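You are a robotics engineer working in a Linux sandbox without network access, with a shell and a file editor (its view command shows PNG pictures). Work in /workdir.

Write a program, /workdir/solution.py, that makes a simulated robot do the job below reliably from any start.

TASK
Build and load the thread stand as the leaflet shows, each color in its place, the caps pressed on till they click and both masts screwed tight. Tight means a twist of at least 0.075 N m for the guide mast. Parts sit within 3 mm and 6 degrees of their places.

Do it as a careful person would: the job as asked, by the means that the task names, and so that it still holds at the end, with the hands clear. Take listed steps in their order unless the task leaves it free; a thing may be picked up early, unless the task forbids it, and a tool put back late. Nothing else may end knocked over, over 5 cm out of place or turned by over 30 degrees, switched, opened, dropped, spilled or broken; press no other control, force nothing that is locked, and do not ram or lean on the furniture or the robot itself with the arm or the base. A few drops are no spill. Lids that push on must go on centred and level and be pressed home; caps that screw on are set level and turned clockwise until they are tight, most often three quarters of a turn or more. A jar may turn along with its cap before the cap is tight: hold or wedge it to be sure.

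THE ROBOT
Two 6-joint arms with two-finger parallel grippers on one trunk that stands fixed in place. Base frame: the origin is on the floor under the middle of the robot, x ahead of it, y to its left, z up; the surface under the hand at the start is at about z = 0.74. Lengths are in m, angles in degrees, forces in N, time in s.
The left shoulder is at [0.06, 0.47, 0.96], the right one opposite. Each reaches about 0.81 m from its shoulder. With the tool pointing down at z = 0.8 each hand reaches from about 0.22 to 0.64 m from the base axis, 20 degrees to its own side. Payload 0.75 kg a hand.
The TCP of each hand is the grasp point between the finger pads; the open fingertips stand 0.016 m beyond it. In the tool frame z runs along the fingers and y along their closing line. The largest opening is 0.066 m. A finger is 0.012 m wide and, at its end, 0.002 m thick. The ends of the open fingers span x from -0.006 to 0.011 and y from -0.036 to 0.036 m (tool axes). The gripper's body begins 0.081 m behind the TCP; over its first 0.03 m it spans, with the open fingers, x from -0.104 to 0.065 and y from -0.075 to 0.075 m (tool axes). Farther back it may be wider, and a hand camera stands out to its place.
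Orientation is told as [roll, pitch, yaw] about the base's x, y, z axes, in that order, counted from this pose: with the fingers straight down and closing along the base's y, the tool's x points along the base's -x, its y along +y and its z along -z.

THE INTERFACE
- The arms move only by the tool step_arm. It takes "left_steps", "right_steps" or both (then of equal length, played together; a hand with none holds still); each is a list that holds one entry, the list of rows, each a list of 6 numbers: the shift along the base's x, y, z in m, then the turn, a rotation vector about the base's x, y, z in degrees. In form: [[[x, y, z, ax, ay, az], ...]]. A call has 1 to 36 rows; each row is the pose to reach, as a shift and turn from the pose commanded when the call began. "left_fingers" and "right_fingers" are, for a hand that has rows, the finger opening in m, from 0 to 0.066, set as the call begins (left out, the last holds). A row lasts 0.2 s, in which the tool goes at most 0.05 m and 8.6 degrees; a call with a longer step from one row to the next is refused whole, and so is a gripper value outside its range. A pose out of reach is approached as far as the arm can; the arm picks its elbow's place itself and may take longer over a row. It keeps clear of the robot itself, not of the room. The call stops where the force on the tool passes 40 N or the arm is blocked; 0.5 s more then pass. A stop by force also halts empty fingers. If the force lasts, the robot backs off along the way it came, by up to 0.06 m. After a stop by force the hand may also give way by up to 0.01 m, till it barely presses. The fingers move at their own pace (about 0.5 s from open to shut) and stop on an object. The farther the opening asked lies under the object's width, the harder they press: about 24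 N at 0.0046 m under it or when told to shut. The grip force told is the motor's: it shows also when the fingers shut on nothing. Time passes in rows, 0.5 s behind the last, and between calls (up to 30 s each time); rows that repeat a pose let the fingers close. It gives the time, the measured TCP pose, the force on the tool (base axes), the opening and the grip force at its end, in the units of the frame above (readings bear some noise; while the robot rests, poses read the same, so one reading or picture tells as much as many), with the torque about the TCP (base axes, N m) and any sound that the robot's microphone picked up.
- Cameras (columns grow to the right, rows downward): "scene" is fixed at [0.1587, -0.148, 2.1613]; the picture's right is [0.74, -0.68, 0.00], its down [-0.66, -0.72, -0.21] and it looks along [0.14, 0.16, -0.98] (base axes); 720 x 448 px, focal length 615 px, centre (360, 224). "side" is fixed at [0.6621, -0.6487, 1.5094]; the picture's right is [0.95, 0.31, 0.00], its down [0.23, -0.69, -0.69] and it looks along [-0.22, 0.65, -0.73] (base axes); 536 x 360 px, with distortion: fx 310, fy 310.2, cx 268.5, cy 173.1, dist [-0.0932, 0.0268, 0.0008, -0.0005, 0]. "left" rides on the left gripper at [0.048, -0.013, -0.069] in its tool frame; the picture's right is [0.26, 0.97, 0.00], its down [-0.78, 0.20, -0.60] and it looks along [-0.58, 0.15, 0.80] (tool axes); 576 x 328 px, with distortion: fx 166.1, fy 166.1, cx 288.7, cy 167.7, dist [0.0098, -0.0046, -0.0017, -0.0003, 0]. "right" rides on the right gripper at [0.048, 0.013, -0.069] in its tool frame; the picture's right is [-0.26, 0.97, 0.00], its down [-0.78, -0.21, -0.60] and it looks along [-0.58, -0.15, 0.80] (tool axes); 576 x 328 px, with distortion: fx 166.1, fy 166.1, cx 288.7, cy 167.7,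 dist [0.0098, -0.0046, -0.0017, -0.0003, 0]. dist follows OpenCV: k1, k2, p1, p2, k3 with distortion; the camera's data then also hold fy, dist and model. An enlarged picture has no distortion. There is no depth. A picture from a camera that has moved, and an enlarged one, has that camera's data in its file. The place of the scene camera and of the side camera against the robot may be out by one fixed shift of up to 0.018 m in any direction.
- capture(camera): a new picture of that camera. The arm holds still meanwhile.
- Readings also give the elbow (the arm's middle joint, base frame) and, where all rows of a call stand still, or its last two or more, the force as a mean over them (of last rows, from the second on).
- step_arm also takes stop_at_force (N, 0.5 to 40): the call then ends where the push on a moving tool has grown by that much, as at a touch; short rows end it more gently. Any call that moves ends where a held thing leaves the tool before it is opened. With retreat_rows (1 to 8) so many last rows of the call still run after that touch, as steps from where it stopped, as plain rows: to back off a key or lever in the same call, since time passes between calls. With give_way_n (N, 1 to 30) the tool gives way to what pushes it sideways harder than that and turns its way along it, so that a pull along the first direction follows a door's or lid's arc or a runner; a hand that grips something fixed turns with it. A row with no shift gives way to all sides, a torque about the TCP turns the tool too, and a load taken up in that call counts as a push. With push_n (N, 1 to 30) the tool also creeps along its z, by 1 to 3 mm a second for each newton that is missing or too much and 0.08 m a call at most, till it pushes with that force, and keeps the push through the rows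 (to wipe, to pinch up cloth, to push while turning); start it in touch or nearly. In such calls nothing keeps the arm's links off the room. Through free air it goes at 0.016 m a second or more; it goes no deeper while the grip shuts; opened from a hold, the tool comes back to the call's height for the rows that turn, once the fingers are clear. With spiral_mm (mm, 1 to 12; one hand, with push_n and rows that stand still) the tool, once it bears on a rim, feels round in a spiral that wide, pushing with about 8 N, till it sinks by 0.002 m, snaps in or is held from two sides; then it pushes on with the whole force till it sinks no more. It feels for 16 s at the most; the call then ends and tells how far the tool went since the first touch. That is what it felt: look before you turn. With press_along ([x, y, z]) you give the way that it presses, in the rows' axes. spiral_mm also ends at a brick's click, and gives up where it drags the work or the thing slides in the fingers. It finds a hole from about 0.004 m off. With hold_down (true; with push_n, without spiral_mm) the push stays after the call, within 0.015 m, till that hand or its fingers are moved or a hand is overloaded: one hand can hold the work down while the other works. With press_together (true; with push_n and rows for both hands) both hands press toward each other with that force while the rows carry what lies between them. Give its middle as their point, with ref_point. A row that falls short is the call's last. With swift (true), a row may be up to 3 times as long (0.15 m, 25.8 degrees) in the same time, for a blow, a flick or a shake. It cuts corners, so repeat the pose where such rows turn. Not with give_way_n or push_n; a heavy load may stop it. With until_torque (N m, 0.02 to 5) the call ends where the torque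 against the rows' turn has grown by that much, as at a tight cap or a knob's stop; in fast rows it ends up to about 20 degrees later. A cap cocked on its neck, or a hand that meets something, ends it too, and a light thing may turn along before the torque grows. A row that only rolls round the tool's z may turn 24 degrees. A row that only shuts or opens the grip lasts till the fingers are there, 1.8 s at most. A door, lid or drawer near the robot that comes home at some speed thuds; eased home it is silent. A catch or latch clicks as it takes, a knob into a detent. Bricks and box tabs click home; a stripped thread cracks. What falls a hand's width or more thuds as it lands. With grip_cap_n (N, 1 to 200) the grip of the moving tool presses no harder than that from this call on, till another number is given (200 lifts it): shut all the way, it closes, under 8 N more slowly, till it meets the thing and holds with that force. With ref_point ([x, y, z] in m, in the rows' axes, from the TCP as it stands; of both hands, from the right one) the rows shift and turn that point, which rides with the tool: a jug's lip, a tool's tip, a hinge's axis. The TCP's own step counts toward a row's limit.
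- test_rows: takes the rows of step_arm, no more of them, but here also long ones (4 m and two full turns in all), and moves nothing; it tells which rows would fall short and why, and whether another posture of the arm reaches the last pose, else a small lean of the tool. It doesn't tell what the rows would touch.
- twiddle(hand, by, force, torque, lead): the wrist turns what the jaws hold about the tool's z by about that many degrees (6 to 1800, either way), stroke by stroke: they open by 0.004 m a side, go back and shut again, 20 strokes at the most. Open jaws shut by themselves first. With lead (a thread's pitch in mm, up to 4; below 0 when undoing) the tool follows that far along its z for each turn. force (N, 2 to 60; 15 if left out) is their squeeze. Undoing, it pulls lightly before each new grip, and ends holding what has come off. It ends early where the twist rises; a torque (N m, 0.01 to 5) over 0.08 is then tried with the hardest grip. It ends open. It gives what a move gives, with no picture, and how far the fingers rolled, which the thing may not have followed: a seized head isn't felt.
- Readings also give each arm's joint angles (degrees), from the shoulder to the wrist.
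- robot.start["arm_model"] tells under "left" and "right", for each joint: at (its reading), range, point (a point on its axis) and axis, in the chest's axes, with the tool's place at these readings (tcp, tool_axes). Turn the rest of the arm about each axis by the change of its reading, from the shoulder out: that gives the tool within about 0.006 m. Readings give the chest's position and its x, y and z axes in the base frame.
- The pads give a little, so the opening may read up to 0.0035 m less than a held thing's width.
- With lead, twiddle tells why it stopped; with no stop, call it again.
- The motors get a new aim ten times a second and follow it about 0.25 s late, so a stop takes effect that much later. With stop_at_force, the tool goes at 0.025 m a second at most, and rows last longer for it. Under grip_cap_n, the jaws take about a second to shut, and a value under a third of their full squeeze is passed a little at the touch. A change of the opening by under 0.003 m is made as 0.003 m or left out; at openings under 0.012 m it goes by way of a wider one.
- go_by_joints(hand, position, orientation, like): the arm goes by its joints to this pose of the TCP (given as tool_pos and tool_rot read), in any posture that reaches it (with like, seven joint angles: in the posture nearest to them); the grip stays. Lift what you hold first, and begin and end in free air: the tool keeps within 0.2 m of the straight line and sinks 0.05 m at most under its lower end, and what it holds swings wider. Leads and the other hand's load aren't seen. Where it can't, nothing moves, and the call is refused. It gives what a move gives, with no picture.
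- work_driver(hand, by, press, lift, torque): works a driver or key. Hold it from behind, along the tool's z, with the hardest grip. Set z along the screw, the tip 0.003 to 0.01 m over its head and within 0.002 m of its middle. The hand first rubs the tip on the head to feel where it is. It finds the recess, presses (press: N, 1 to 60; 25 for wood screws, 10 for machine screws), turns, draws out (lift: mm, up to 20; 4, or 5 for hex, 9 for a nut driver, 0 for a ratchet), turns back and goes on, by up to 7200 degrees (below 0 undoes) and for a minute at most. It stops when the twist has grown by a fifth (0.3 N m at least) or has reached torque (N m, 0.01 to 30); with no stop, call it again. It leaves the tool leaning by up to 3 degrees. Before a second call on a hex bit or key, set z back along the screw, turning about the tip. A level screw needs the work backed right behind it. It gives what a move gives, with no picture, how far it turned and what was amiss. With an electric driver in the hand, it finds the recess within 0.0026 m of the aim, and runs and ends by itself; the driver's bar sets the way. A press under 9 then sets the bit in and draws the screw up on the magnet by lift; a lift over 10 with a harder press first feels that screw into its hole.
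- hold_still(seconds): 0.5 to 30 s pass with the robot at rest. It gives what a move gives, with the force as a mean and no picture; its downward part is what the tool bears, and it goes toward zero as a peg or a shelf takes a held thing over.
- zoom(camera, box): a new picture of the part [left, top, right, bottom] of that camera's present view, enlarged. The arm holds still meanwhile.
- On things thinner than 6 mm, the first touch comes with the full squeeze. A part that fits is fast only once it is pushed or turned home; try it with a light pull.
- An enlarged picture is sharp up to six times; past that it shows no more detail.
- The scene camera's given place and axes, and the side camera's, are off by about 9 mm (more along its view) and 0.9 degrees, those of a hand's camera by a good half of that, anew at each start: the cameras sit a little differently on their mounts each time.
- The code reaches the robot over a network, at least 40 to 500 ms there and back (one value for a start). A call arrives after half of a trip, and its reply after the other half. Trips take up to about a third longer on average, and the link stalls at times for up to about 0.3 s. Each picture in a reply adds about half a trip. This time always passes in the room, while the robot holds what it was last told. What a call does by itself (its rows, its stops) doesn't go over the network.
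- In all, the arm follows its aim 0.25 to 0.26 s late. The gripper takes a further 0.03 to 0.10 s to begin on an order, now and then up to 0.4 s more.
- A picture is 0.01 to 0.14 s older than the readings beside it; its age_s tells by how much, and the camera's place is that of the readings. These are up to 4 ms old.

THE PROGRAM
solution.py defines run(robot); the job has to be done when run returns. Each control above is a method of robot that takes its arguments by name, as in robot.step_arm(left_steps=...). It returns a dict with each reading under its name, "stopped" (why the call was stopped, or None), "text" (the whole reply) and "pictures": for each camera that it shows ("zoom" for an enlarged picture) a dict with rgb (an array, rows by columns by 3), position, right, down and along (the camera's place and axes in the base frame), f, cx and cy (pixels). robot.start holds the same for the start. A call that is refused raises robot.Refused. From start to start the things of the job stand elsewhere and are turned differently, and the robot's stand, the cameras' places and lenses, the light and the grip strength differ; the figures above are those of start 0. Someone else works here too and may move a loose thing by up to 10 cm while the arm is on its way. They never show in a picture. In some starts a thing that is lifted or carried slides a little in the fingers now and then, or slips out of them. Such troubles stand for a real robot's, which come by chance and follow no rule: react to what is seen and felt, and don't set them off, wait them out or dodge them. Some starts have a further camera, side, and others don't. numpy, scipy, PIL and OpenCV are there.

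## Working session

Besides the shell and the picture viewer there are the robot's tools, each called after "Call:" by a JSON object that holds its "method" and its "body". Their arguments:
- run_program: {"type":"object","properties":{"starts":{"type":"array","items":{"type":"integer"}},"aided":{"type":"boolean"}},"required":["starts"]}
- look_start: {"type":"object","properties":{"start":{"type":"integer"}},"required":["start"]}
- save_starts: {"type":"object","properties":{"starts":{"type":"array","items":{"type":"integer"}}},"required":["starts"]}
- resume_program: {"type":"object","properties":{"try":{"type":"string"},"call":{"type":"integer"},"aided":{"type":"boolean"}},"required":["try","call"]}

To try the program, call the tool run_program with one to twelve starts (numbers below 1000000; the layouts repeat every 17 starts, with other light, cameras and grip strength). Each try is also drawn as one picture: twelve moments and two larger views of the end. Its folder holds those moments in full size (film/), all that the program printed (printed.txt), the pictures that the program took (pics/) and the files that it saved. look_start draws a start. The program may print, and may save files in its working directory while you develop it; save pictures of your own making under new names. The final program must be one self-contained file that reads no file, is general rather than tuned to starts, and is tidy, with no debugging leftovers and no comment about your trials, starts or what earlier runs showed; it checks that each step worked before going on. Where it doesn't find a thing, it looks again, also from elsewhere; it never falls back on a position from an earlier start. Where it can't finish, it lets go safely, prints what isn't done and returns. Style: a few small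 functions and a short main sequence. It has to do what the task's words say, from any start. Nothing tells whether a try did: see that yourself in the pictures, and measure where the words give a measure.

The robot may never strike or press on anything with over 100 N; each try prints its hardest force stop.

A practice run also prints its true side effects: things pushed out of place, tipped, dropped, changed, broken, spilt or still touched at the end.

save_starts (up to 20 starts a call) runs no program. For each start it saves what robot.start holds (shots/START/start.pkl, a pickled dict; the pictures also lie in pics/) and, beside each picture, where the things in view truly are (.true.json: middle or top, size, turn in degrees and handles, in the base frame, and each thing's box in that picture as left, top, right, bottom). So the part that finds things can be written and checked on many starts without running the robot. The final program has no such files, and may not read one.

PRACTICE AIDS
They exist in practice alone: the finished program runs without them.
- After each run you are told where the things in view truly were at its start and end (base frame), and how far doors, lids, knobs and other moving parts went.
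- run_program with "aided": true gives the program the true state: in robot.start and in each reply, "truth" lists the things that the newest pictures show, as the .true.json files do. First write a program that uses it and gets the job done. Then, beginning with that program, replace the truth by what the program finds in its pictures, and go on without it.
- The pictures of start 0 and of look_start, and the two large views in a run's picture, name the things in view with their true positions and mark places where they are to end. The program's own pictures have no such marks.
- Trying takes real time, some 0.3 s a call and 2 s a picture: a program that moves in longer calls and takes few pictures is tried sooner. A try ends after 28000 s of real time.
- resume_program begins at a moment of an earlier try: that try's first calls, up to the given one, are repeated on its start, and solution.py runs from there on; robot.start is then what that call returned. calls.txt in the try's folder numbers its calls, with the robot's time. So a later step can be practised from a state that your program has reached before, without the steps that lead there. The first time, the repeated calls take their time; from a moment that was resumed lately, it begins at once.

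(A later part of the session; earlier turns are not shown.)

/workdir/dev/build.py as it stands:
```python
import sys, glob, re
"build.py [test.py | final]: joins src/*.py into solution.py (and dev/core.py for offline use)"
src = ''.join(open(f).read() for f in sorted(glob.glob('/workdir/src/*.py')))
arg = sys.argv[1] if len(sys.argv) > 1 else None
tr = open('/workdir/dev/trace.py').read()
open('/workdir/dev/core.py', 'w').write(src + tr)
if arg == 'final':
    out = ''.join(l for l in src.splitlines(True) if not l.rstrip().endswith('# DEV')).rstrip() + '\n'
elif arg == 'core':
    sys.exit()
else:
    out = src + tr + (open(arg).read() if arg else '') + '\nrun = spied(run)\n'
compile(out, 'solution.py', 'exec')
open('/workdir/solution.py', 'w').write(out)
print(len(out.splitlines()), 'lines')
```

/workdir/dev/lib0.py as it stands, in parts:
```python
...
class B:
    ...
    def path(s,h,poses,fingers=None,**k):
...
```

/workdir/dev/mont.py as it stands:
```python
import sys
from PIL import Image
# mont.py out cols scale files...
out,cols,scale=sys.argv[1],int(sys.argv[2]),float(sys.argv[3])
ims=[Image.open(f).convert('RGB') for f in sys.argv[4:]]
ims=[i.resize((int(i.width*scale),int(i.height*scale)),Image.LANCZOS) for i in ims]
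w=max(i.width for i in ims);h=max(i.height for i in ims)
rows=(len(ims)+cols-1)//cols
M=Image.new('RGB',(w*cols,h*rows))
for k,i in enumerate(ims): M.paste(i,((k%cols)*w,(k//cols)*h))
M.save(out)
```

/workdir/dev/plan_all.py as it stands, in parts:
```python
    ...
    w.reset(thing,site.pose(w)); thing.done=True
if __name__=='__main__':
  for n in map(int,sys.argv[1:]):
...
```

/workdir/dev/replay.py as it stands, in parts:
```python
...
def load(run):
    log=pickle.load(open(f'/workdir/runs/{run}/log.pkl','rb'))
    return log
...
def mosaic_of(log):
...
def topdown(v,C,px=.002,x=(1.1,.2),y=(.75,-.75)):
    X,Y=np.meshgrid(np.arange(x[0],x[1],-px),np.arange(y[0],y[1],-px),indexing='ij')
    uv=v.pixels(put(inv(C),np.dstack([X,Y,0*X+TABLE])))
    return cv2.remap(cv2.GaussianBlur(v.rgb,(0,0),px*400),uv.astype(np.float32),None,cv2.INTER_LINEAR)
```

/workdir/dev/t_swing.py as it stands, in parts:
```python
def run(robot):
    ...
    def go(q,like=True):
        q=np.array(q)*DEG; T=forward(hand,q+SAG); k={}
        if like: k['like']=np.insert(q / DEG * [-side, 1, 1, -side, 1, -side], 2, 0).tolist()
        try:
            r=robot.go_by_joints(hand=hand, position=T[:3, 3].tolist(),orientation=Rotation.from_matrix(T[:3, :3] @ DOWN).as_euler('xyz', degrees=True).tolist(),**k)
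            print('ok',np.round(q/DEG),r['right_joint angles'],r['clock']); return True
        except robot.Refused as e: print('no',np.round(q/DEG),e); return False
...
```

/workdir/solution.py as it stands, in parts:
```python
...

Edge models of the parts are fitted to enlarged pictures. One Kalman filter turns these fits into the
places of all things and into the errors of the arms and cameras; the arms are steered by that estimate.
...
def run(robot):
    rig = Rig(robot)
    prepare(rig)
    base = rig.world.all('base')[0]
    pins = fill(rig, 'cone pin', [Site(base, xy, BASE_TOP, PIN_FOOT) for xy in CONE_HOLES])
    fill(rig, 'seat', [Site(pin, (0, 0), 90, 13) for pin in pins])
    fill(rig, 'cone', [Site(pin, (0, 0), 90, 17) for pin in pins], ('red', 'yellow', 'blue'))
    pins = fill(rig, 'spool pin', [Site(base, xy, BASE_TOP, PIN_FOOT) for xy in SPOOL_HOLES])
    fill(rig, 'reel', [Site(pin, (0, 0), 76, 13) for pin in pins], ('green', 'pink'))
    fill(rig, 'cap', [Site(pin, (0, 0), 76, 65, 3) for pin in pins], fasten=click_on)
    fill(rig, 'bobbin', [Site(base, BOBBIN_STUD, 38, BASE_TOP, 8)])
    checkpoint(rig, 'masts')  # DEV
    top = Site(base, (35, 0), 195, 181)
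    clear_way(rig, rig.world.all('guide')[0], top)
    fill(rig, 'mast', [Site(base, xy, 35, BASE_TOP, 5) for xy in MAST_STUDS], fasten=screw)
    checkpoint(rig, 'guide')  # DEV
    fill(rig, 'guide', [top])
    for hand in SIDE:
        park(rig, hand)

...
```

```bash
cd /workdir; cat > /tmp/v48.py <<'E'
import sys; sys.path.insert(0,'/workdir/dev')
from replay import *
log=load('033_start48')
v,C=mosaic_of(log)
cv2.imwrite('/tmp/m48.jpg',cv2.resize(v.rgb[...,::-1],None,fx=.7,fy=.7,interpolation=cv2.INTER_AREA))
cv2.imwrite('/tmp/t48.jpg',topdown(v,C,px=.001)[...,::-1])
E
python dev/build.py core; python /tmp/v48.py; sed -n 160,190p runs/033_start56/trace.txt | cut -c1-200; sed -n 571,640p runs/033_start60/trace.txt | cut -c1-160
```

```text
   see 95 #120 s cap n77 sh 0.86 sur 0.2 d[-0.1 0.2 -0.8] r[-0.0 0.0 0.0]
   see 96 #120 s reel n101 sh 0.78 sur 0.3 d[0.3 0.0 0.8] r[-0.0 0.0 0.4]
   see 97 #120 s reel n99 sh 0.82 sur 0.5 d[0.2 0.4 2.0] r[0.0 -0.0 0.3]
   see 98 #120 s mast n139 sh 0.39 sur 0.8 d[-3.3 -0.2 -0.6] r[0.0 -0.0 0.0]
   see 99 #120 s mast n129 sh 0.45 sur 1.5 d[1.6 -0.3 -0.5] r[1.9 -0.0 0.1] MOVED 41
   see 100 #120 s bobbin n60 sh 0.78 sur 0.2 d[0.2 -0.3 0.7] r[-0.0 -0.0 2.6]
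#120 == leg seat right cost 0.9 goal held t189
   see 101 #124 r base n0 sh 0.00 sur 0.0 d[0.0 0.0 0.0] r[0.0 0.0 0.0]
   see 102 #124 r cone_pin n32 sh 0.73 sur 0.8 d[-0.3 -0.4 -1.0] r[0.7 0.7 -0.0]
   see 103 #124 r seat n190 sh 0.79 sur 0.6 d[-0.1 -0.2 -0.1] r[-0.0 0.1 -6.0]
Trying again, as the seat or its place is not where it was.
   see 104 #136 s base n370 sh 0.73 sur 1.1 d[-0.7 0.5 3.6] r[0.0 -0.1 0.0]
   see 105 #136 s leaflet n236 sh 0.64 sur 0.8 d[1.5 -0.5 -2.8] r[0.0 -0.1 0.0]
   see 106 #136 s guide n216 sh 0.90 sur 0.1 d[0.1 0.0 -0.2] r[0.0 0.0 -0.0]
   see 107 #136 s block n148 sh 0.75 sur 1.1 d[0.9 -1.5 -4.6] r[-0.0 0.0 -0.0]
   see 108 #136 s cone n125 sh 0.75 sur 0.6 d[-0.9 -0.1 -2.5] r[0.0 0.0 0.2]
   see 109 #136 s cone n127 sh 0.74 sur 1.4 d[0.9 0.4 4.0] r[0.1 -0.1 0.3]
   see 110 #136 s cone n131 sh 0.81 sur 0.9 d[-0.6 -0.1 -2.8] r[-0.0 0.1 0.4]
   see 111 #136 s seat n92 sh 0.88 sur 0.1 d[-0.1 -0.1 -0.5] r[0.0 -0.0 0.0]
   see 112 #136 s seat n100 sh 0.93 sur 0.2 d[-0.1 -0.1 -0.8] r[0.0 0.0 -0.0]
   see 113 #136 s cap n77 sh 0.87 sur 0.1 d[-0.0 0.1 -0.3] r[-0.0 0.0 -0.0]
   see 114 #136 s cap n77 sh 0.86 sur 0.2 d[-0.1 0.3 -0.9] r[-0.0 0.0 0.0]
   see 115 #136 s reel n101 sh 0.80 sur 0.3 d[0.3 0.0 0.9] r[-0.0 -0.0 0.3]
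   see 116 #136 s reel n99 sh 0.83 sur 0.6 d[0.2 0.5 2.2] r[0.0 -0.0 0.4]
   see 117 #136 s mast n139 sh 0.39 sur 0.7 d[-2.9 -0.2 -0.6] r[-0.0 -0.0 -0.0]
   see 118 #136 s mast n131 sh 0.44 sur 0.2 d[1.0 -0.3 -0.3] r[0.0 0.0 0.0]
   see 119 #136 s bobbin n60 sh 0.76 sur 0.2 d[0.2 -0.2 0.5] r[-0.0 -0.0 2.2]
#136 == leg seat right cost 0.9 goal held t206
#137 refused [48.7 14.0 110.5 89.7 -12.0 -75.1]
#137 refused [47.4 15.5 109.9 92.4 -15.0 -77.4]
#137 refused [46.2 17.1 109.3 95.1 -17.9 -79.6]
#415 == leg bobbin right cost 1.5 goal  t698
   see 346 #419 r bobbin n259 sh 0.63 sur 2.2 d[1.3 -0.1 1.6] r[-0.2 -0.0 -2.4]
   see 347 #421 r bobbin n293 sh 0.64 sur 1.7 d[0.0 0.3 0.7] r[-0.0 0.1 -0.9]
#422 at [-1.5 -0.8 0.6]
#423 grip bobbin 19.7
   see 348 #425 r bobbin n312 sh 0.64 sur 0.4 d[0.1 0.0 0.3] r[-0.1 0.1 2.8]
#425 == leg bobbin right cost 0.8 goal held t716
   see 349 #429 r base n52 sh 0.60 sur 0.9 d[0.6 0.7 0.3] r[-0.1 -0.2 0.2]
   see 350 #429 r bobbin n145 sh 0.71 sur 0.5 d[0.1 0.2 0.1] r[-0.2 0.0 0.1]
   see 351 #431 r base n44 sh 0.65 sur 0.9 d[0.1 0.3 -0.4] r[-0.0 -0.0 0.4]
   see 352 #431 r bobbin n189 sh 0.70 sur 0.2 d[-0.0 0.1 0.0] r[0.1 -0.0 0.0]
#431 over [-0.6 -1.9 27.4]
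   see 353 #433 r base n39 sh 0.45 sur 0.6 d[-0.3 0.2 -0.2] r[-0.0 -0.0 0.6]
   see 354 #433 r bobbin n195 sh 0.68 sur 0.2 d[-0.0 -0.1 -0.0] r[-0.1 0.0 -0.1]
#433 over [-0.4 0.5 24.7]
#434 read [3.3 0.7 13.7] [-4.3 -3.5 12.1]
   see 355 #435 r base n17 sh 0.53 sur 0.6 d[1.2 -0.3 0.1] r[0.0 -0.0 -0.6]
   see 356 #435 r bobbin n218 sh 0.28 sur 3.1 d[0.3 1.7 1.2] r[7.8 -2.4 -0.1] MOVED 147
#435 seen [2.9 0.7 13.2] entry 17
   see 357 #438 r base n45 sh 0.62 sur 1.2 d[0.3 0.4 -0.6] r[-0.0 0.0 0.7]
   see 358 #438 r bobbin n176 sh 0.26 sur 2.6 d[0.0 0.5 0.6] r[6.9 -2.2 0.0] MOVED 76
#438 over [0.6 -0.6 28.9]
#439 read [3.1 1.1 13.5] [-10.4 -15.0 11.5]
   see 359 #440 r base n16 sh 0.52 sur 0.3 d[0.3 -0.0 0.1] r[0.0 0.0 -0.4]
   see 360 #440 r bobbin n218 sh 0.21 sur 2.0 d[0.0 0.7 0.7] r[3.8 -1.2 -0.0] MOVED 25
#440 seen [3.1 1.1 13.5] entry 17
   see 361 #443 r base n46 sh 0.63 sur 0.3 d[0.0 0.1 -0.1] r[-0.0 -0.0 0.0]
   see 362 #443 r bobbin n166 sh 0.22 sur 1.5 d[-0.5 -1.2 2.5] r[2.3 -0.7 -0.0] MOVED 297
#443 over [1.7 0.3 30.0]
   see 363 #445 r base n43 sh 0.57 sur 0.5 d[0.2 0.3 -0.2] r[-0.0 -0.0 0.2]
   see 364 #445 r bobbin n187 sh 0.21 sur 1.6 d[0.2 1.2 1.0] r[3.6 -1.1 -0.0] MOVED 19
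#445 over [1.0 0.4 24.8]
#446 read [2.0 0.5 11.6] [-7.9 -9.8 9.8]
   see 365 #447 r base n15 sh 0.40 sur 0.4 d[1.5 -0.1 0.1] r[0.0 0.0 0.0]
   see 366 #447 r bobbin n242 sh 0.24 sur 1.7 d[0.5 2.0 4.1] r[1.9 -0.6 -0.0] MOVED 336
#447 seen [2.0 0.5 11.6] entry 17
#448 down [1.9 0.3 11.4] [-7.9 -11.6 9.6]
   see 367 #451 r base n28 sh 0.38 sur 0.9 d[-3.3 -1.4 -0.1] r[-0.0 0.0 0.1] MOVED 6
   see 368 #451 r bobbin n165 sh 0.74 sur 1.5 d[-0.0 0.8 2.0] r[-0.7 0.3 -0.0]
#451 left bobbin [-0.3 -0.2 0.8] tilt [-0.5 0.2]
Trying again, as the bobbin does not sit in its place.
   see 369 #461 s base n278 sh 0.71 sur 1.1 d[0.5 0.6 3.2] r[-0.1 -0.0 0.0]
   see 370 #461 s leaflet n232 sh 0.79 sur 4.0 d[1.9 -1.7 -11.1] r[0.1 0.1 0.0]
   see 371 #461 s guide n227 sh 0.97 sur 1.3 d[0.1 1.1 4.3] r[-0.0 -0.0 -0.0]
   see 372 #461 s block n155 sh 0.58 sur 0.7 d[0.2 0.5 1.2] r[-0.1 -0.1 -0.0]
   see 373 #461 s mast n123 sh 0.55 sur 0.5 d[1.7 -0.5 -0.8] r[0.0 -0.0 0.0]
   see 374 #461 s mast n132 sh 0.79 sur 0.7 d[-1.9 -0.9 -0.2] r[0.0 -0.1 0.0]
#461 == leg bobbin right cost 1.4 goal  t754
   see 375 #463 r bobbin n255 sh 0.69 sur 1.0 d[-0.5 0.1 1.5] r[0.2 -0.5 0.0]
   see 376 #465 r bobbin n267 sh 0.70 sur 0.6 d[-0.2 0.3 0.3] r[-0.0 -0.2 -0.0]
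#466 at [-0.7 0.0 0.4]
#467 grip bobbin 19.7
   see 377 #469 r bobbin n273 sh 0.70 sur 0.8 d[0.3 -0.3 -0.2] r[-0.2 -0.2 6.1]
#469 == leg bobbin right cost 0.8 goal held t771
   see 378 #471 r base n116 sh 0.69 sur 1.7 d[-0.3 -0.1 -0.2] r[0.2 -0.2 -0.0]
   see 379 #471 r bobbin n168 sh 0.72 sur 0.2 d[-0.1 0.1 0.1] r[0.1 0.1 0.0]
   see 380 #473 r base n91 sh 0.46 sur 1.3 d[-0.5 -0.6 0.4] r[0.0 -0.2 -0.6]
   see 381 #473 r bobbin n189 sh 0.73 sur 0.1 d[0.1 -0.1 -0.1] r[-0.1 -0.1 -0.2]
#473 over [-0.3 1.9 29.3]
   see 382 #475 r base n63 sh 0.71 sur 0.2 d[-0.1 0.2 -0.0] r[-0.0 -0.0 0.1]
   see 383 #475 r bobbin n204 sh 0.71 sur 0.2 d[0.1 -0.1 -0.1] r[-0.2 -0.1 0.3]
#475 over [-1.0 -0.3 22.8]
#476 read [0.2 -0.0 7.4] [0.4 0.9 4.6]
   see 384 #477 r base n39 sh 0.54 sur 1.3 d[-0.8 0.0 0.0] r[0.0 -0.1 -1.9] MOVED 31
   see 385 #477 r bobbin n213 sh 0.68 sur 0.2 d[0.0 -0.0 -0.0] r[-0.3 -0.1 -0.2]
#477 seen [1.0 -1.2 7.4] entry 17
   see 386 #480 r base n84 sh 0.83 sur 3.6 d[0.7 -2.4 -0.9] r[-0.0 -0.6 1.8] MOVED 20
   see 387 #480 r bobbin n176 sh 0.66 sur 3.7 d[1.9 -1.1 2.7] r[0.4 -0.4 -0.0] MOVED 23
#480 left bobbin [-0.1 1.9 3.0] tilt [0.3 0.1]
Trying again, as the bobbin does not sit in its place.
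```

View /tmp/t48.jpg

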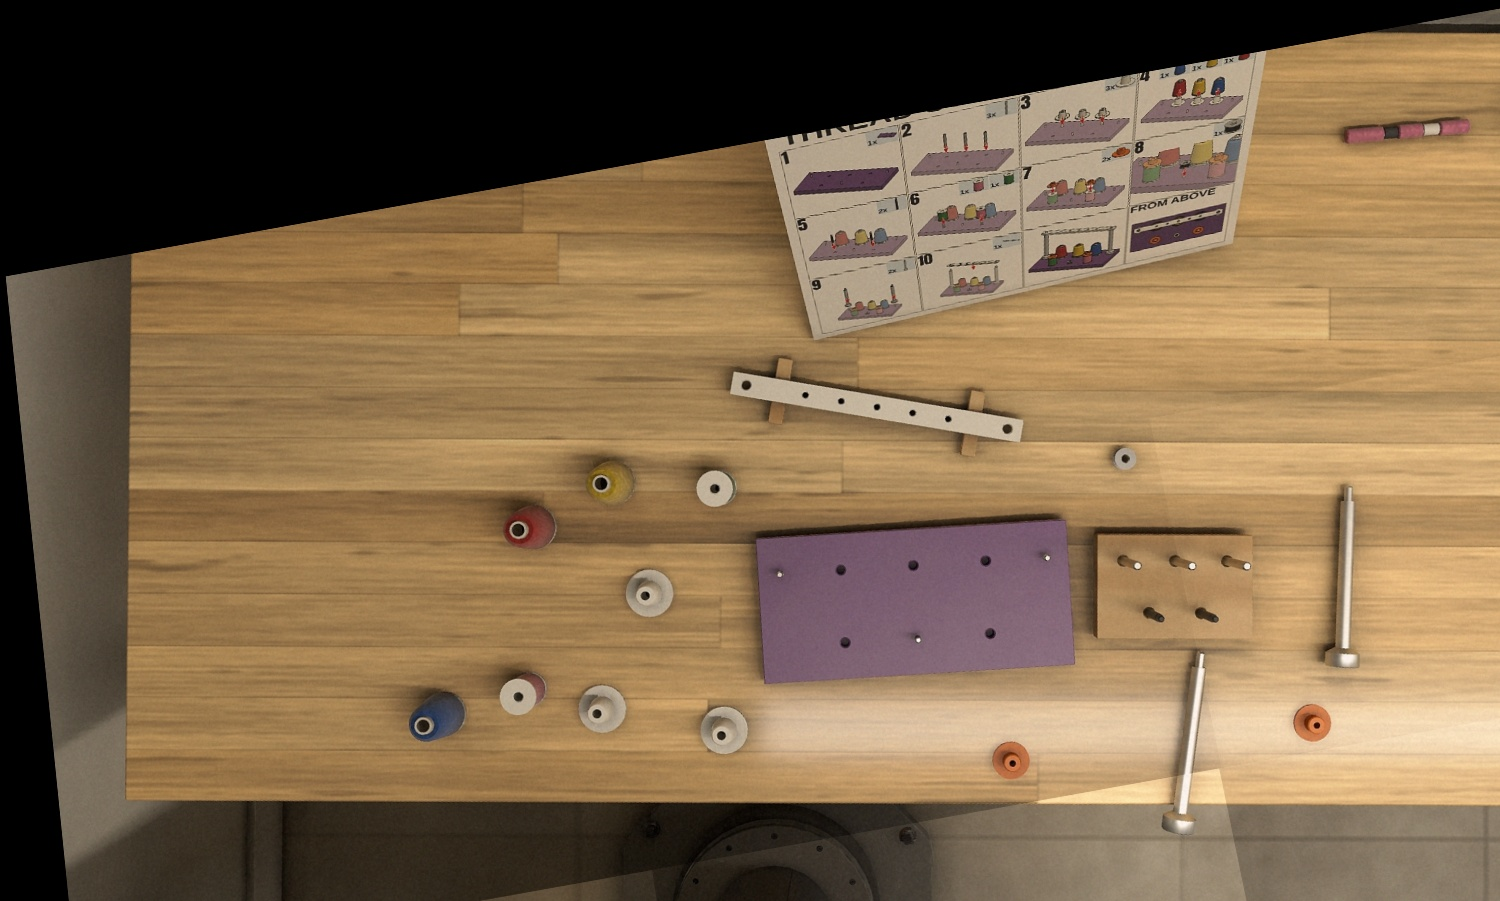

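```bash
cd /workdir; ls shots | tr '\n' ' '; ls runs | tr '\n' ' '; cat runs/033_start48/printed.txt | tail -30 | cut -c1-250; python dev/mont.py /tmp/m.jpg 2 1 shots/14/pics/000_scene.png shots/31/pics/000_scene.png 2>&1 | tail -1; ls shots/14/pics shots/31/pics runs/033_start48/pics | head -30
```

```text
0 1 10 11 12 13 14 15 16 2 3 4 5 6 7 8 9 002_start0 003_start0 004_start2 005_start2 006_start2 007_start2 008_start2 009_start2 010_start2 011_start17 011_start18 011_start19 011_start20 011_start21 011_start22 011_start23 011_start24 011_start25 012_start26 012_start27 012_start28 012_start29 012_start30 012_start31 012_start32 012_start33 013_start28 014_start28 015_start28 016_start28 017_start28 018_start28 019_start28 020_start17 020_start22 020_start28 021_start22 021_start28 022_start22 022_start28 023_start22 023_start28 024_start22 025_start22 025_start28 026_start22 027_start22 028_start22 029_start34 029_start35 029_start39 029_start41 030_start35 031_start35 032_start35 033_start45 033_start47 033_start48 033_start50 033_start51 033_start55 033_start56 033_start60 034_start45 EXC Failed('the mast was not found')
<run_path>.Failed: the mast was not found
real time 224 s, cpu 56 s, calls 94
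FileNotFoundError: [Errno 2] No such file or directory: 'shots/31/pics/000_scene.png'
runs/033_start48/pics:
000_left.json
000_left.png
000_right.json
000_right.png
000_scene.json
000_scene.png
000_side.json
000_side.png
004_zoom.json
004_zoom.png
005_zoom.json
005_zoom.png
006_zoom.json
006_zoom.png
007_zoom.json
007_zoom.png
008_zoom.json
008_zoom.png
009_zoom.json
009_zoom.png
010_zoom.json
010_zoom.png
011_zoom.json
011_zoom.png
012_zoom.json
012_zoom.png
015_zoom.json
015_zoom.png
016_zoom.jsonls: cannot access 'shots/31/pics': No such file or directory
```

View /tmp/m48.jpg

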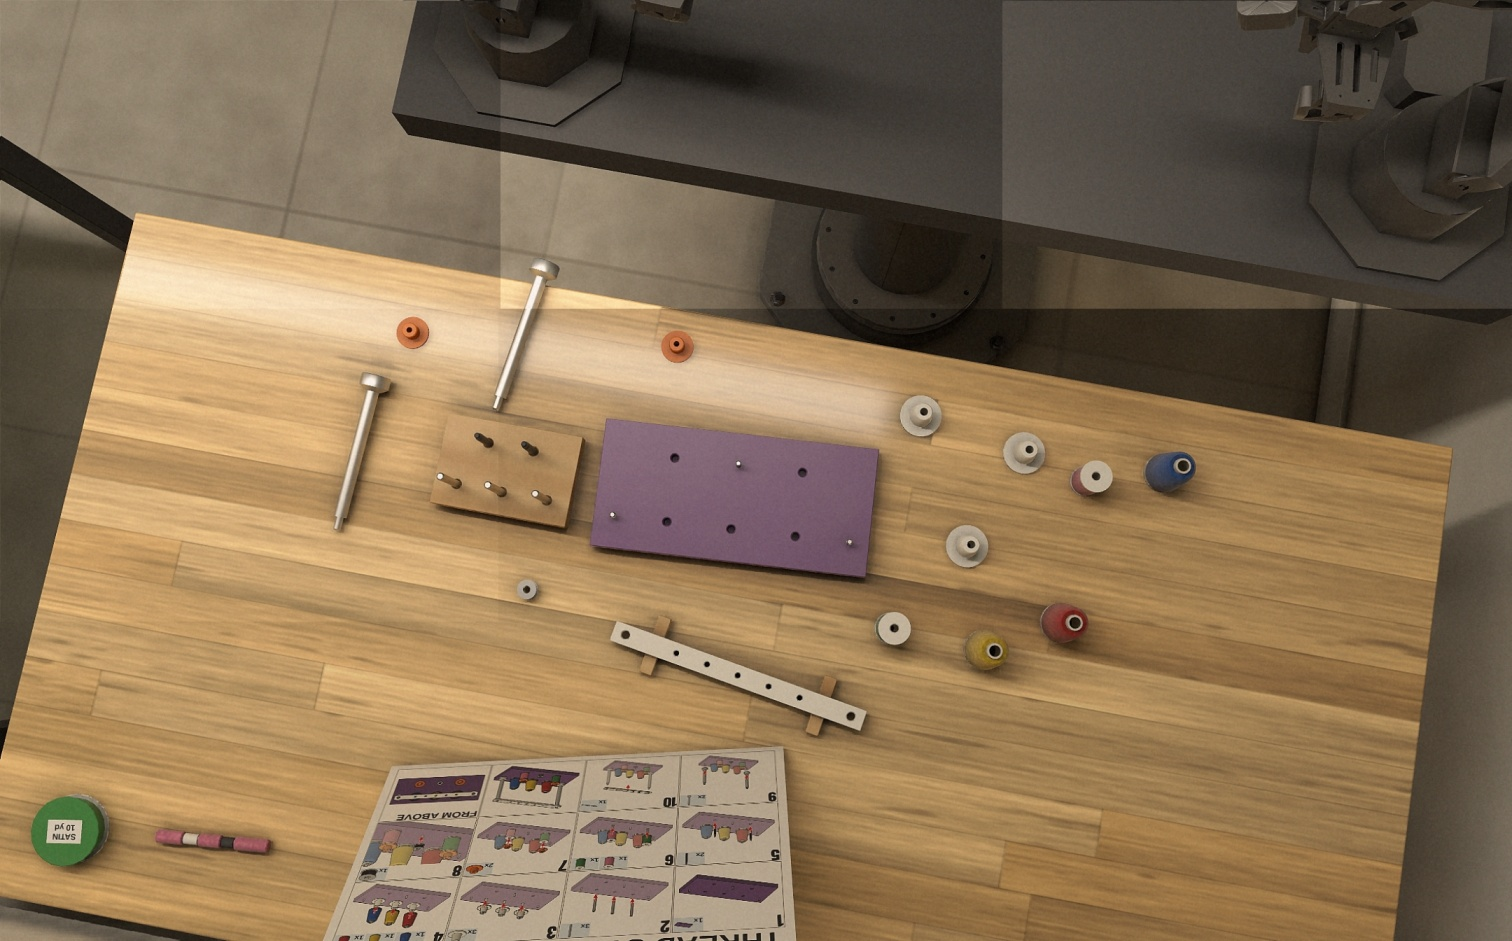

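```bash
cd /workdir; python dev/mont.py /tmp/m.jpg 2 1 shots/14/pics/000_scene.png runs/012_start31/pics/000_scene.png runs/033_start48/pics/000_scene.png runs/033_start48/pics/000_right.png 2>&1 | tail -1; grep -n "mast" runs/012_start31/trace.txt | head
```

```text
grep: runs/012_start31/trace.txt: No such file or directory
```

View /tmp/m.jpg

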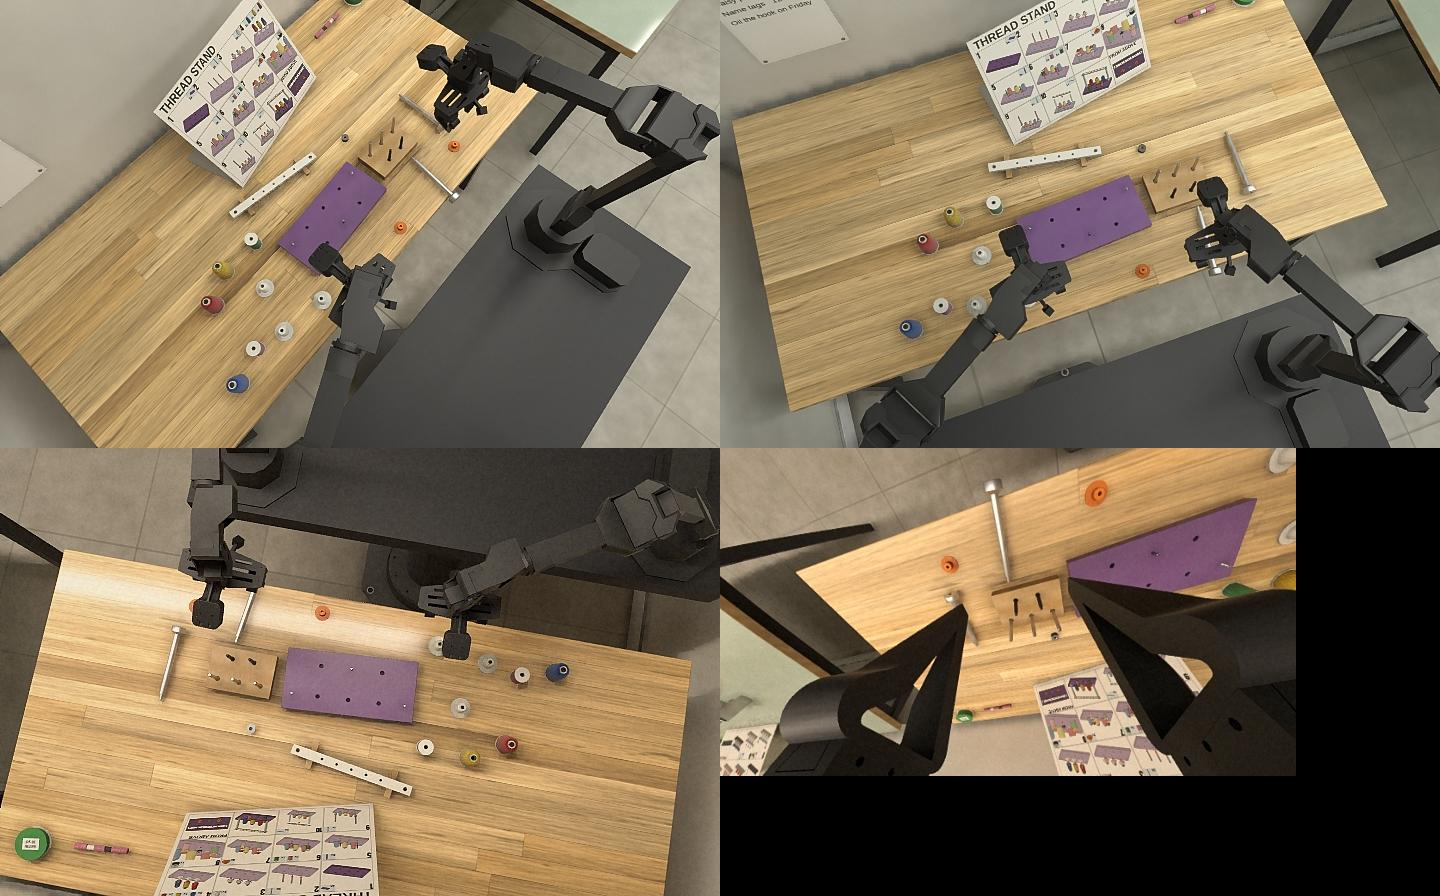

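```bash
cd /workdir; R=runs/033_start60; python dev/mont.py /tmp/m.jpg 3 1 $R/see_0353.jpg $R/see_0354.jpg $R/see_0356.jpg $R/see_0358.jpg $R/see_0367.jpg $R/see_0368.jpg $R/see_0384.jpg $R/see_0386.jpg $R/see_0387.jpg; sed -n 640,724p $R/trace.txt | grep -v " s " | cut -c1-120
```

```text
Trying again, as the bobbin does not sit in its place.
#490 == leg bobbin right cost 1.3 goal  t790
   see 394 #492 r bobbin n247 sh 0.67 sur 1.5 d[-1.3 0.2 -0.4] r[-0.3 0.1 0.1]
   see 395 #494 r bobbin n261 sh 0.69 sur 1.0 d[-0.4 0.6 -0.4] r[-0.2 -0.1 0.0]
#495 at [-0.1 -0.2 -0.0]
#496 grip bobbin 19.2
   see 396 #498 r bobbin n268 sh 0.65 sur 0.4 d[0.0 0.0 -0.5] r[-0.1 -0.1 -2.9]
#498 == leg bobbin right cost 0.8 goal held t807
   see 397 #500 r base n105 sh 0.74 sur 1.6 d[-0.1 1.5 0.7] r[0.1 -0.3 0.0]
   see 398 #500 r bobbin n173 sh 0.68 sur 0.1 d[-0.1 0.1 0.1] r[0.1 0.1 -0.2]
   see 399 #502 r base n89 sh 0.70 sur 1.0 d[-0.1 -0.1 0.4] r[0.0 -0.2 -0.0]
   see 400 #502 r bobbin n196 sh 0.66 sur 0.6 d[0.1 -0.2 -2.2] r[-0.2 -0.1 0.0] MOVED 58
#502 over [0.6 1.5 26.7]
   see 401 #504 r base n72 sh 0.72 sur 2.3 d[-0.1 -0.6 -0.0] r[0.0 -0.4 -0.1]
   see 402 #504 r bobbin n207 sh 0.72 sur 0.5 d[-0.0 -0.0 0.0] r[-0.1 0.0 -0.3]
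#504 over [0.0 1.5 23.6]
#505 read [-0.3 -0.5 5.7] [-0.6 0.6 4.0]
   see 403 #506 r base n36 sh 0.79 sur 1.6 d[-0.2 0.1 0.1] r[0.0 -0.3 -0.3]
   see 404 #506 r bobbin n230 sh 0.64 sur 0.4 d[-0.1 0.1 0.1] r[0.1 0.1 -0.6]
#506 seen [-0.2 -0.6 5.8] entry 17
   see 405 #509 r base n81 sh 0.82 sur 2.5 d[-0.4 -1.9 -1.5] r[-0.1 -0.0 0.1]
   see 406 #509 r bobbin n185 sh 0.67 sur 2.6 d[0.7 -0.5 4.2] r[0.4 -0.6 -0.0] MOVED 29
#509 left bobbin [0.1 0.8 4.2] tilt [-0.0 -0.2]
Trying again, as the bobbin does not sit in its place.
#519 == leg bobbin right cost 1.3 goal  t825
   see 413 #521 r bobbin n244 sh 0.70 sur 1.8 d[-1.4 0.9 -1.1] r[-0.1 0.1 0.0]
   see 414 #523 r bobbin n272 sh 0.71 sur 0.5 d[-0.2 0.2 -0.5] r[-0.2 -0.2 0.0]
#524 at [-1.2 2.4 0.8]
#525 grip bobbin 19.2
   see 415 #527 r bobbin n273 sh 0.69 sur 0.3 d[0.3 -0.4 -0.3] r[-0.0 -0.1 -1.6]
#527 == leg bobbin right cost 0.8 goal held t843
   see 416 #529 r base n114 sh 0.74 sur 1.7 d[-0.4 2.2 1.0] r[0.2 -0.1 -0.0]
   see 417 #529 r bobbin n166 sh 0.71 sur 0.2 d[-0.0 0.0 -0.0] r[0.0 0.0 -0.4]
   see 418 #531 r base n79 sh 0.54 sur 2.0 d[-0.1 -0.4 0.2] r[0.0 -0.3 -0.4]
   see 419 #531 r bobbin n195 sh 0.74 sur 0.2 d[0.1 -0.2 -0.2] r[-0.2 -0.1 0.2]
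#531 over [-1.5 1.8 27.4]
   see 420 #533 r base n67 sh 0.79 sur 1.7 d[-0.3 -0.2 0.0] r[0.0 -0.3 0.1]
   see 421 #533 r bobbin n207 sh 0.69 sur 0.3 d[0.1 -0.2 -0.2] r[-0.2 -0.1 -0.0]
#533 over [0.3 -1.4 23.6]
#534 read [-0.3 -0.3 6.6] [-7.7 -7.9 3.9]
   see 422 #535 r base n37 sh 0.64 sur 1.4 d[-0.5 0.1 0.0] r[0.0 -0.2 -0.4]
   see 423 #535 r bobbin n216 sh 0.70 sur 0.3 d[0.1 -0.1 -0.1] r[-0.4 -0.2 0.3]
#535 seen [-0.1 -0.4 6.7] entry 17
   see 424 #538 r base n81 sh 0.85 sur 2.5 d[-0.2 -1.9 -0.4] r[-0.0 -0.4 0.1]
   see 425 #538 r bobbin n191 sh 0.66 sur 3.1 d[1.2 -0.6 4.2] r[1.0 -0.5 -0.0] MOVED 35
#538 left bobbin [-0.1 1.2 4.3] tilt [0.3 0.2]
Trying again, as the bobbin does not sit in its place.
#548 == leg bobbin right cost 1.4 goal  t862
   see 432 #550 r bobbin n244 sh 0.68 sur 1.2 d[-0.8 0.7 -0.8] r[-0.4 -0.1 0.0]
   see 433 #552 r bobbin n262 sh 0.68 sur 0.5 d[0.0 0.3 -0.4] r[-0.4 -0.2 0.0]
#553 at [1.4 0.6 0.9]
#554 grip bobbin 19.2
   see 434 #556 r bobbin n270 sh 0.62 sur 0.3 d[0.3 -0.5 -0.7] r[-0.2 -0.1 -0.3]
#556 == leg bobbin right cost 0.8 goal held t879
   see 435 #558 r base n116 sh 0.63 sur 2.0 d[0.2 2.4 0.7] r[0.2 -0.3 -0.2]
   see 436 #558 r bobbin n161 sh 0.66 sur 0.3 d[-0.0 -0.1 -0.1] r[0.1 0.1 -0.3]
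   see 437 #560 r base n75 sh 0.35 sur 1.0 d[-0.4 0.4 0.3] r[0.0 -0.1 -0.7]
   see 438 #560 r bobbin n195 sh 0.68 sur 0.2 d[0.1 -0.1 -0.1] r[-0.1 -0.1 -0.2]
#560 over [-1.1 0.5 28.3]
#561 read [-0.2 -0.2 6.4] [0.5 1.3 3.7]
   see 439 #562 r base n34 sh 0.42 sur 1.0 d[-0.4 0.0 0.0] r[-0.0 -0.1 -1.2] MOVED 9
   see 440 #562 r bobbin n215 sh 0.64 sur 0.4 d[0.1 -0.1 -0.1] r[-0.3 -0.2 0.6]
#562 seen [-0.2 -0.2 6.4] entry 17
   see 441 #565 r base n78 sh 0.53 sur 2.3 d[-1.5 -2.4 -1.0] r[-0.1 -0.2 -1.3] MOVED 20
   see 442 #565 r bobbin n187 sh 0.67 sur 3.1 d[0.2 -1.6 3.8] r[0.8 -0.6 0.0] MOVED 34
#565 left bobbin [1.0 0.7 4.1] tilt [0.0 -0.0]
Trying again, as the bobbin does not sit in its place.
```

View /tmp/m.jpg

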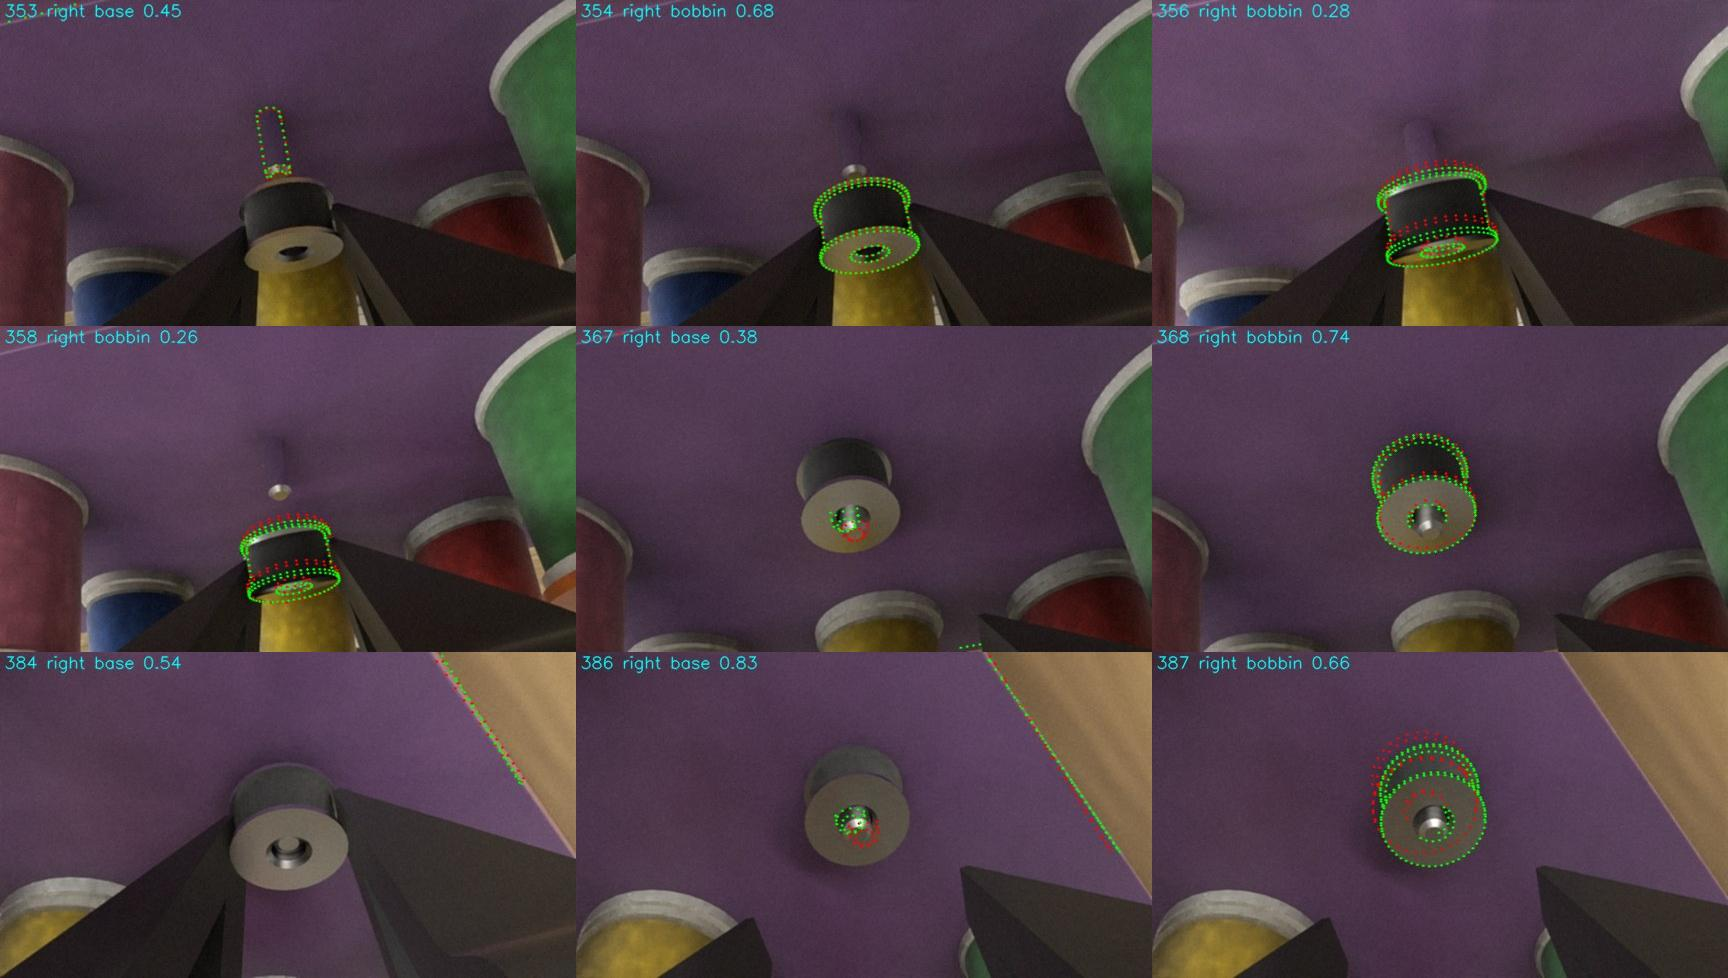

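```bash
cd /workdir; cat dev/t_swing.py | head -40; cat > dev/ck.py <<'E'
"ck.py run call [out]: replays a try's own program on its log up to that call (trace numbering) and saves a checkpoint"
import sys, os, glob, pickle, io, contextlib, re, numpy as np, cv2
run, upto = sys.argv[1], int(sys.argv[2])
d = f'/workdir/runs/{run}/'
G = {'__name__': 'sol'}; exec(compile(open(d + 'solution.py').read(), 'solution.py', 'exec'), G)
log = pickle.load(open(d + 'log.pkl', 'rb'))
zooms = sorted(glob.glob(d + 'pics/*_zoom.png'), key=lambda f: int(os.path.basename(f).split('_')[0]))
class Stop(BaseException): pass
class Refused(Exception): pass
class Fake:
    Refused = Refused
    def __init__(s):
        s.start = G['unpack'](log[0][2]); s.i = s.z = s.refused = 0
    def __getattr__(s, name):
        def f(**k):
            if s.i >= upto: raise Stop
            n, a, r = log[s.i + 1]
            if name == 'go_by_joints' and (n != name or np.abs(np.subtract(a['like'], k['like'])).max() > 0.2):
                s.refused += 1; raise Refused('replay')
            assert n == name, (s.i, n, name)
            s.i += 1; r = G['unpack'](r); G['TR']['calls'] = s.i
            if n == 'zoom':
                if s.z < len(zooms):
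                    im = cv2.imread(zooms[s.z])[..., ::-1].copy()
                    if np.abs(im.astype(int) - r['pictures']['zoom']['rgb']).mean() < 3: r['pictures']['zoom']['rgb'] = im
                s.z += 1
            return r
        return f
G['TR']['draw'] = 0
rigs = []; init = G['Rig'].__init__
def hook(self, robot): rigs.append(self); init(self, robot)
G['Rig'].__init__ = hook
os.chdir('/tmp'); fake = Fake()
main = G['run'].__closure__[0].cell_contents
with contextlib.redirect_stdout(open('/tmp/ck_%s_%d.txt' % (run, upto), 'w')):
    try: main(fake)
    except Stop: pass
os.chdir(d); G['checkpoint'](rigs[0], str(upto))
print('resume at call', upto + fake.refused)
E
for s in 45 47 51; do echo == $s; grep -n "leg cap\|press\|Trying" runs/033_start$s/trace.txt | cut -c1-130 | awk '/leg cap/{f=1} f' | head -24; done; nproc; ls runs/033_start45/pics | wc -l
```

```text
def run(robot):
    hand='right'; side=-1
    def go(q,like=True):
        q=np.array(q)*DEG; T=forward(hand,q+SAG); k={}
        if like: k['like']=np.insert(q / DEG * [-side, 1, 1, -side, 1, -side], 2, 0).tolist()
        try:
            r=robot.go_by_joints(hand=hand, position=T[:3, 3].tolist(),orientation=Rotation.from_matrix(T[:3, :3] @ DOWN).as_euler('xyz', degrees=True).tolist(),**k)
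            print('ok',np.round(q/DEG),r['right_joint angles'],r['clock']); return True
        except robot.Refused as e: print('no',np.round(q/DEG),e); return False
    a=[47.7,23.3,102.9,70.8,-11,-47.7]; b=[49.4,36.6,78.3,26.4,10.9,-13.6]
    if go(b): go(a)
    robot.hold_still(seconds=1)
    if go(b): go(a)
    for c in ([49.4,36.6,78.3,70,10.9,-47],[47.7,23.3,102.9,26,11,-13],[47.7,23.3,102.9,70.8,11,-47.7],[49.4,30,78.3,26.4,10.9,-13.6],[49.4,20,78.3,26.4,10.9,-13.6],[49.4,36.6,78.3,70,-11,-47],b):
        if go(c): go(a)
== 45
557:#376 == leg cap right cost 1.1 goal  t590
563:#385 == leg cap right cost 0.4 goal held t610
579:#392 press 10  [3.8 5.1 15.0]
580:#393 press 14  [8.6 11.9 18.7]
581:#394 press 18  [4.6 6.3 22.9]
582:#395 press 22  [9.9 13.1 28.1]
583:#396 press 26  [8.2 9.7 34.0]
584:#397 press 30  [2.1 4.7 8.2]
587:Trying again, as the right hand was stopped: stopped in row 11 (right hand): the force on the tool passed its limit at 42 N (t
598:#409 == leg cap left cost 0.9 goal  t644
601:Trying again, as the cap is not where it was.
611:#421 == leg cap left cost 0.9 goal  t658
614:Trying again, as the cap is not where it was.
624:#433 == leg cap left cost 0.9 goal  t671
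627:Trying again, as the cap is not where it was.
637:#445 == leg cap left cost 0.9 goal  t685
640:Trying again, as the cap is not where it was.
650:#457 == leg cap left cost 0.9 goal  t699
653:Trying again, as the cap is not where it was.
663:#469 == leg cap left cost 0.9 goal  t712
666:Trying again, as the cap is not where it was.
676:#481 == leg cap left cost 0.9 goal  t725
679:Trying again, as the cap is not where it was.
689:#493 == leg cap left cost 0.9 goal  t739
== 47
472:#351 == leg cap right cost 1.4 goal  t679
478:#360 == leg cap right cost 0.6 goal held t702
500:#369 press 10 snap [8.4 10.8 13.2]
506:#373 == leg cap right cost 1.0 goal  t725
512:#381 == leg cap right cost 0.4 goal held t743
539:#393 press 10  [6.9 5.7 14.8]
540:#394 press 14  [5.8 7.2 17.8]
541:#395 press 18  [10.1 9.2 23.6]
542:#396 press 22  [11.0 10.9 27.9]
543:#397 press 26  [12.1 11.4 34.2]
546:Trying again, as the right hand was stopped: stopped in row 11 (right hand): the force on the tool passed its limit at 46 N (t
558:#409 == leg cap right cost 0.9 goal  t783
561:Trying again, as the cap is not where it was.
572:#421 == leg cap right cost 0.9 goal  t802
575:Trying again, as the cap is not where it was.
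586:#433 == leg cap right cost 0.9 goal  t825
589:Trying again, as the cap is not where it was.
598:#445 == leg cap right cost 0.9 goal  t848
601:Trying again, as the cap is not where it was.
610:#457 == leg cap right cost 0.9 goal  t869
613:Trying again, as the cap is not where it was.
624:#469 == leg cap right cost 0.9 goal  t887
627:Trying again, as the cap is not where it was.
638:#481 == leg cap right cost 0.9 goal  t908
== 51
428:#324 == leg cap right cost 2.4 goal  t602
434:#333 == leg cap right cost 0.7 goal held t623
450:#340 press 10  [3.1 8.0 14.2]
451:#341 press 14  [-0.7 -1.2 20.8]
452:#342 press 18  [8.4 16.1 24.3]
453:#343 press 22  [9.1 17.3 30.4]
454:#344 press 26  [2.1 6.1 36.9]
457:Trying again, as the right hand was stopped: stopped in row 3 (right hand): the force on the tool passed its limit at 45 N (th
468:#356 == leg cap left cost 1.0 goal  t657
471:Trying again, as the cap is not where it was.
481:#368 == leg cap left cost 1.0 goal  t674
484:Trying again, as the cap is not where it was.
494:#380 == leg cap left cost 1.0 goal  t690
497:Trying again, as the cap is not where it was.
507:#392 == leg cap left cost 1.0 goal  t706
510:Trying again, as the cap is not where it was.
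520:#404 == leg cap left cost 1.0 goal  t722
523:Trying again, as the cap is not where it was.
535:#416 == leg cap left cost 1.0 goal  t739
538:Trying again, as the cap is not where it was.
548:#428 == leg cap left cost 1.0 goal  t758
551:Trying again, as the cap is not where it was.
561:#440 == leg cap left cost 1.0 goal  t775
564:Trying again, as the cap is not where it was.
2
530
```

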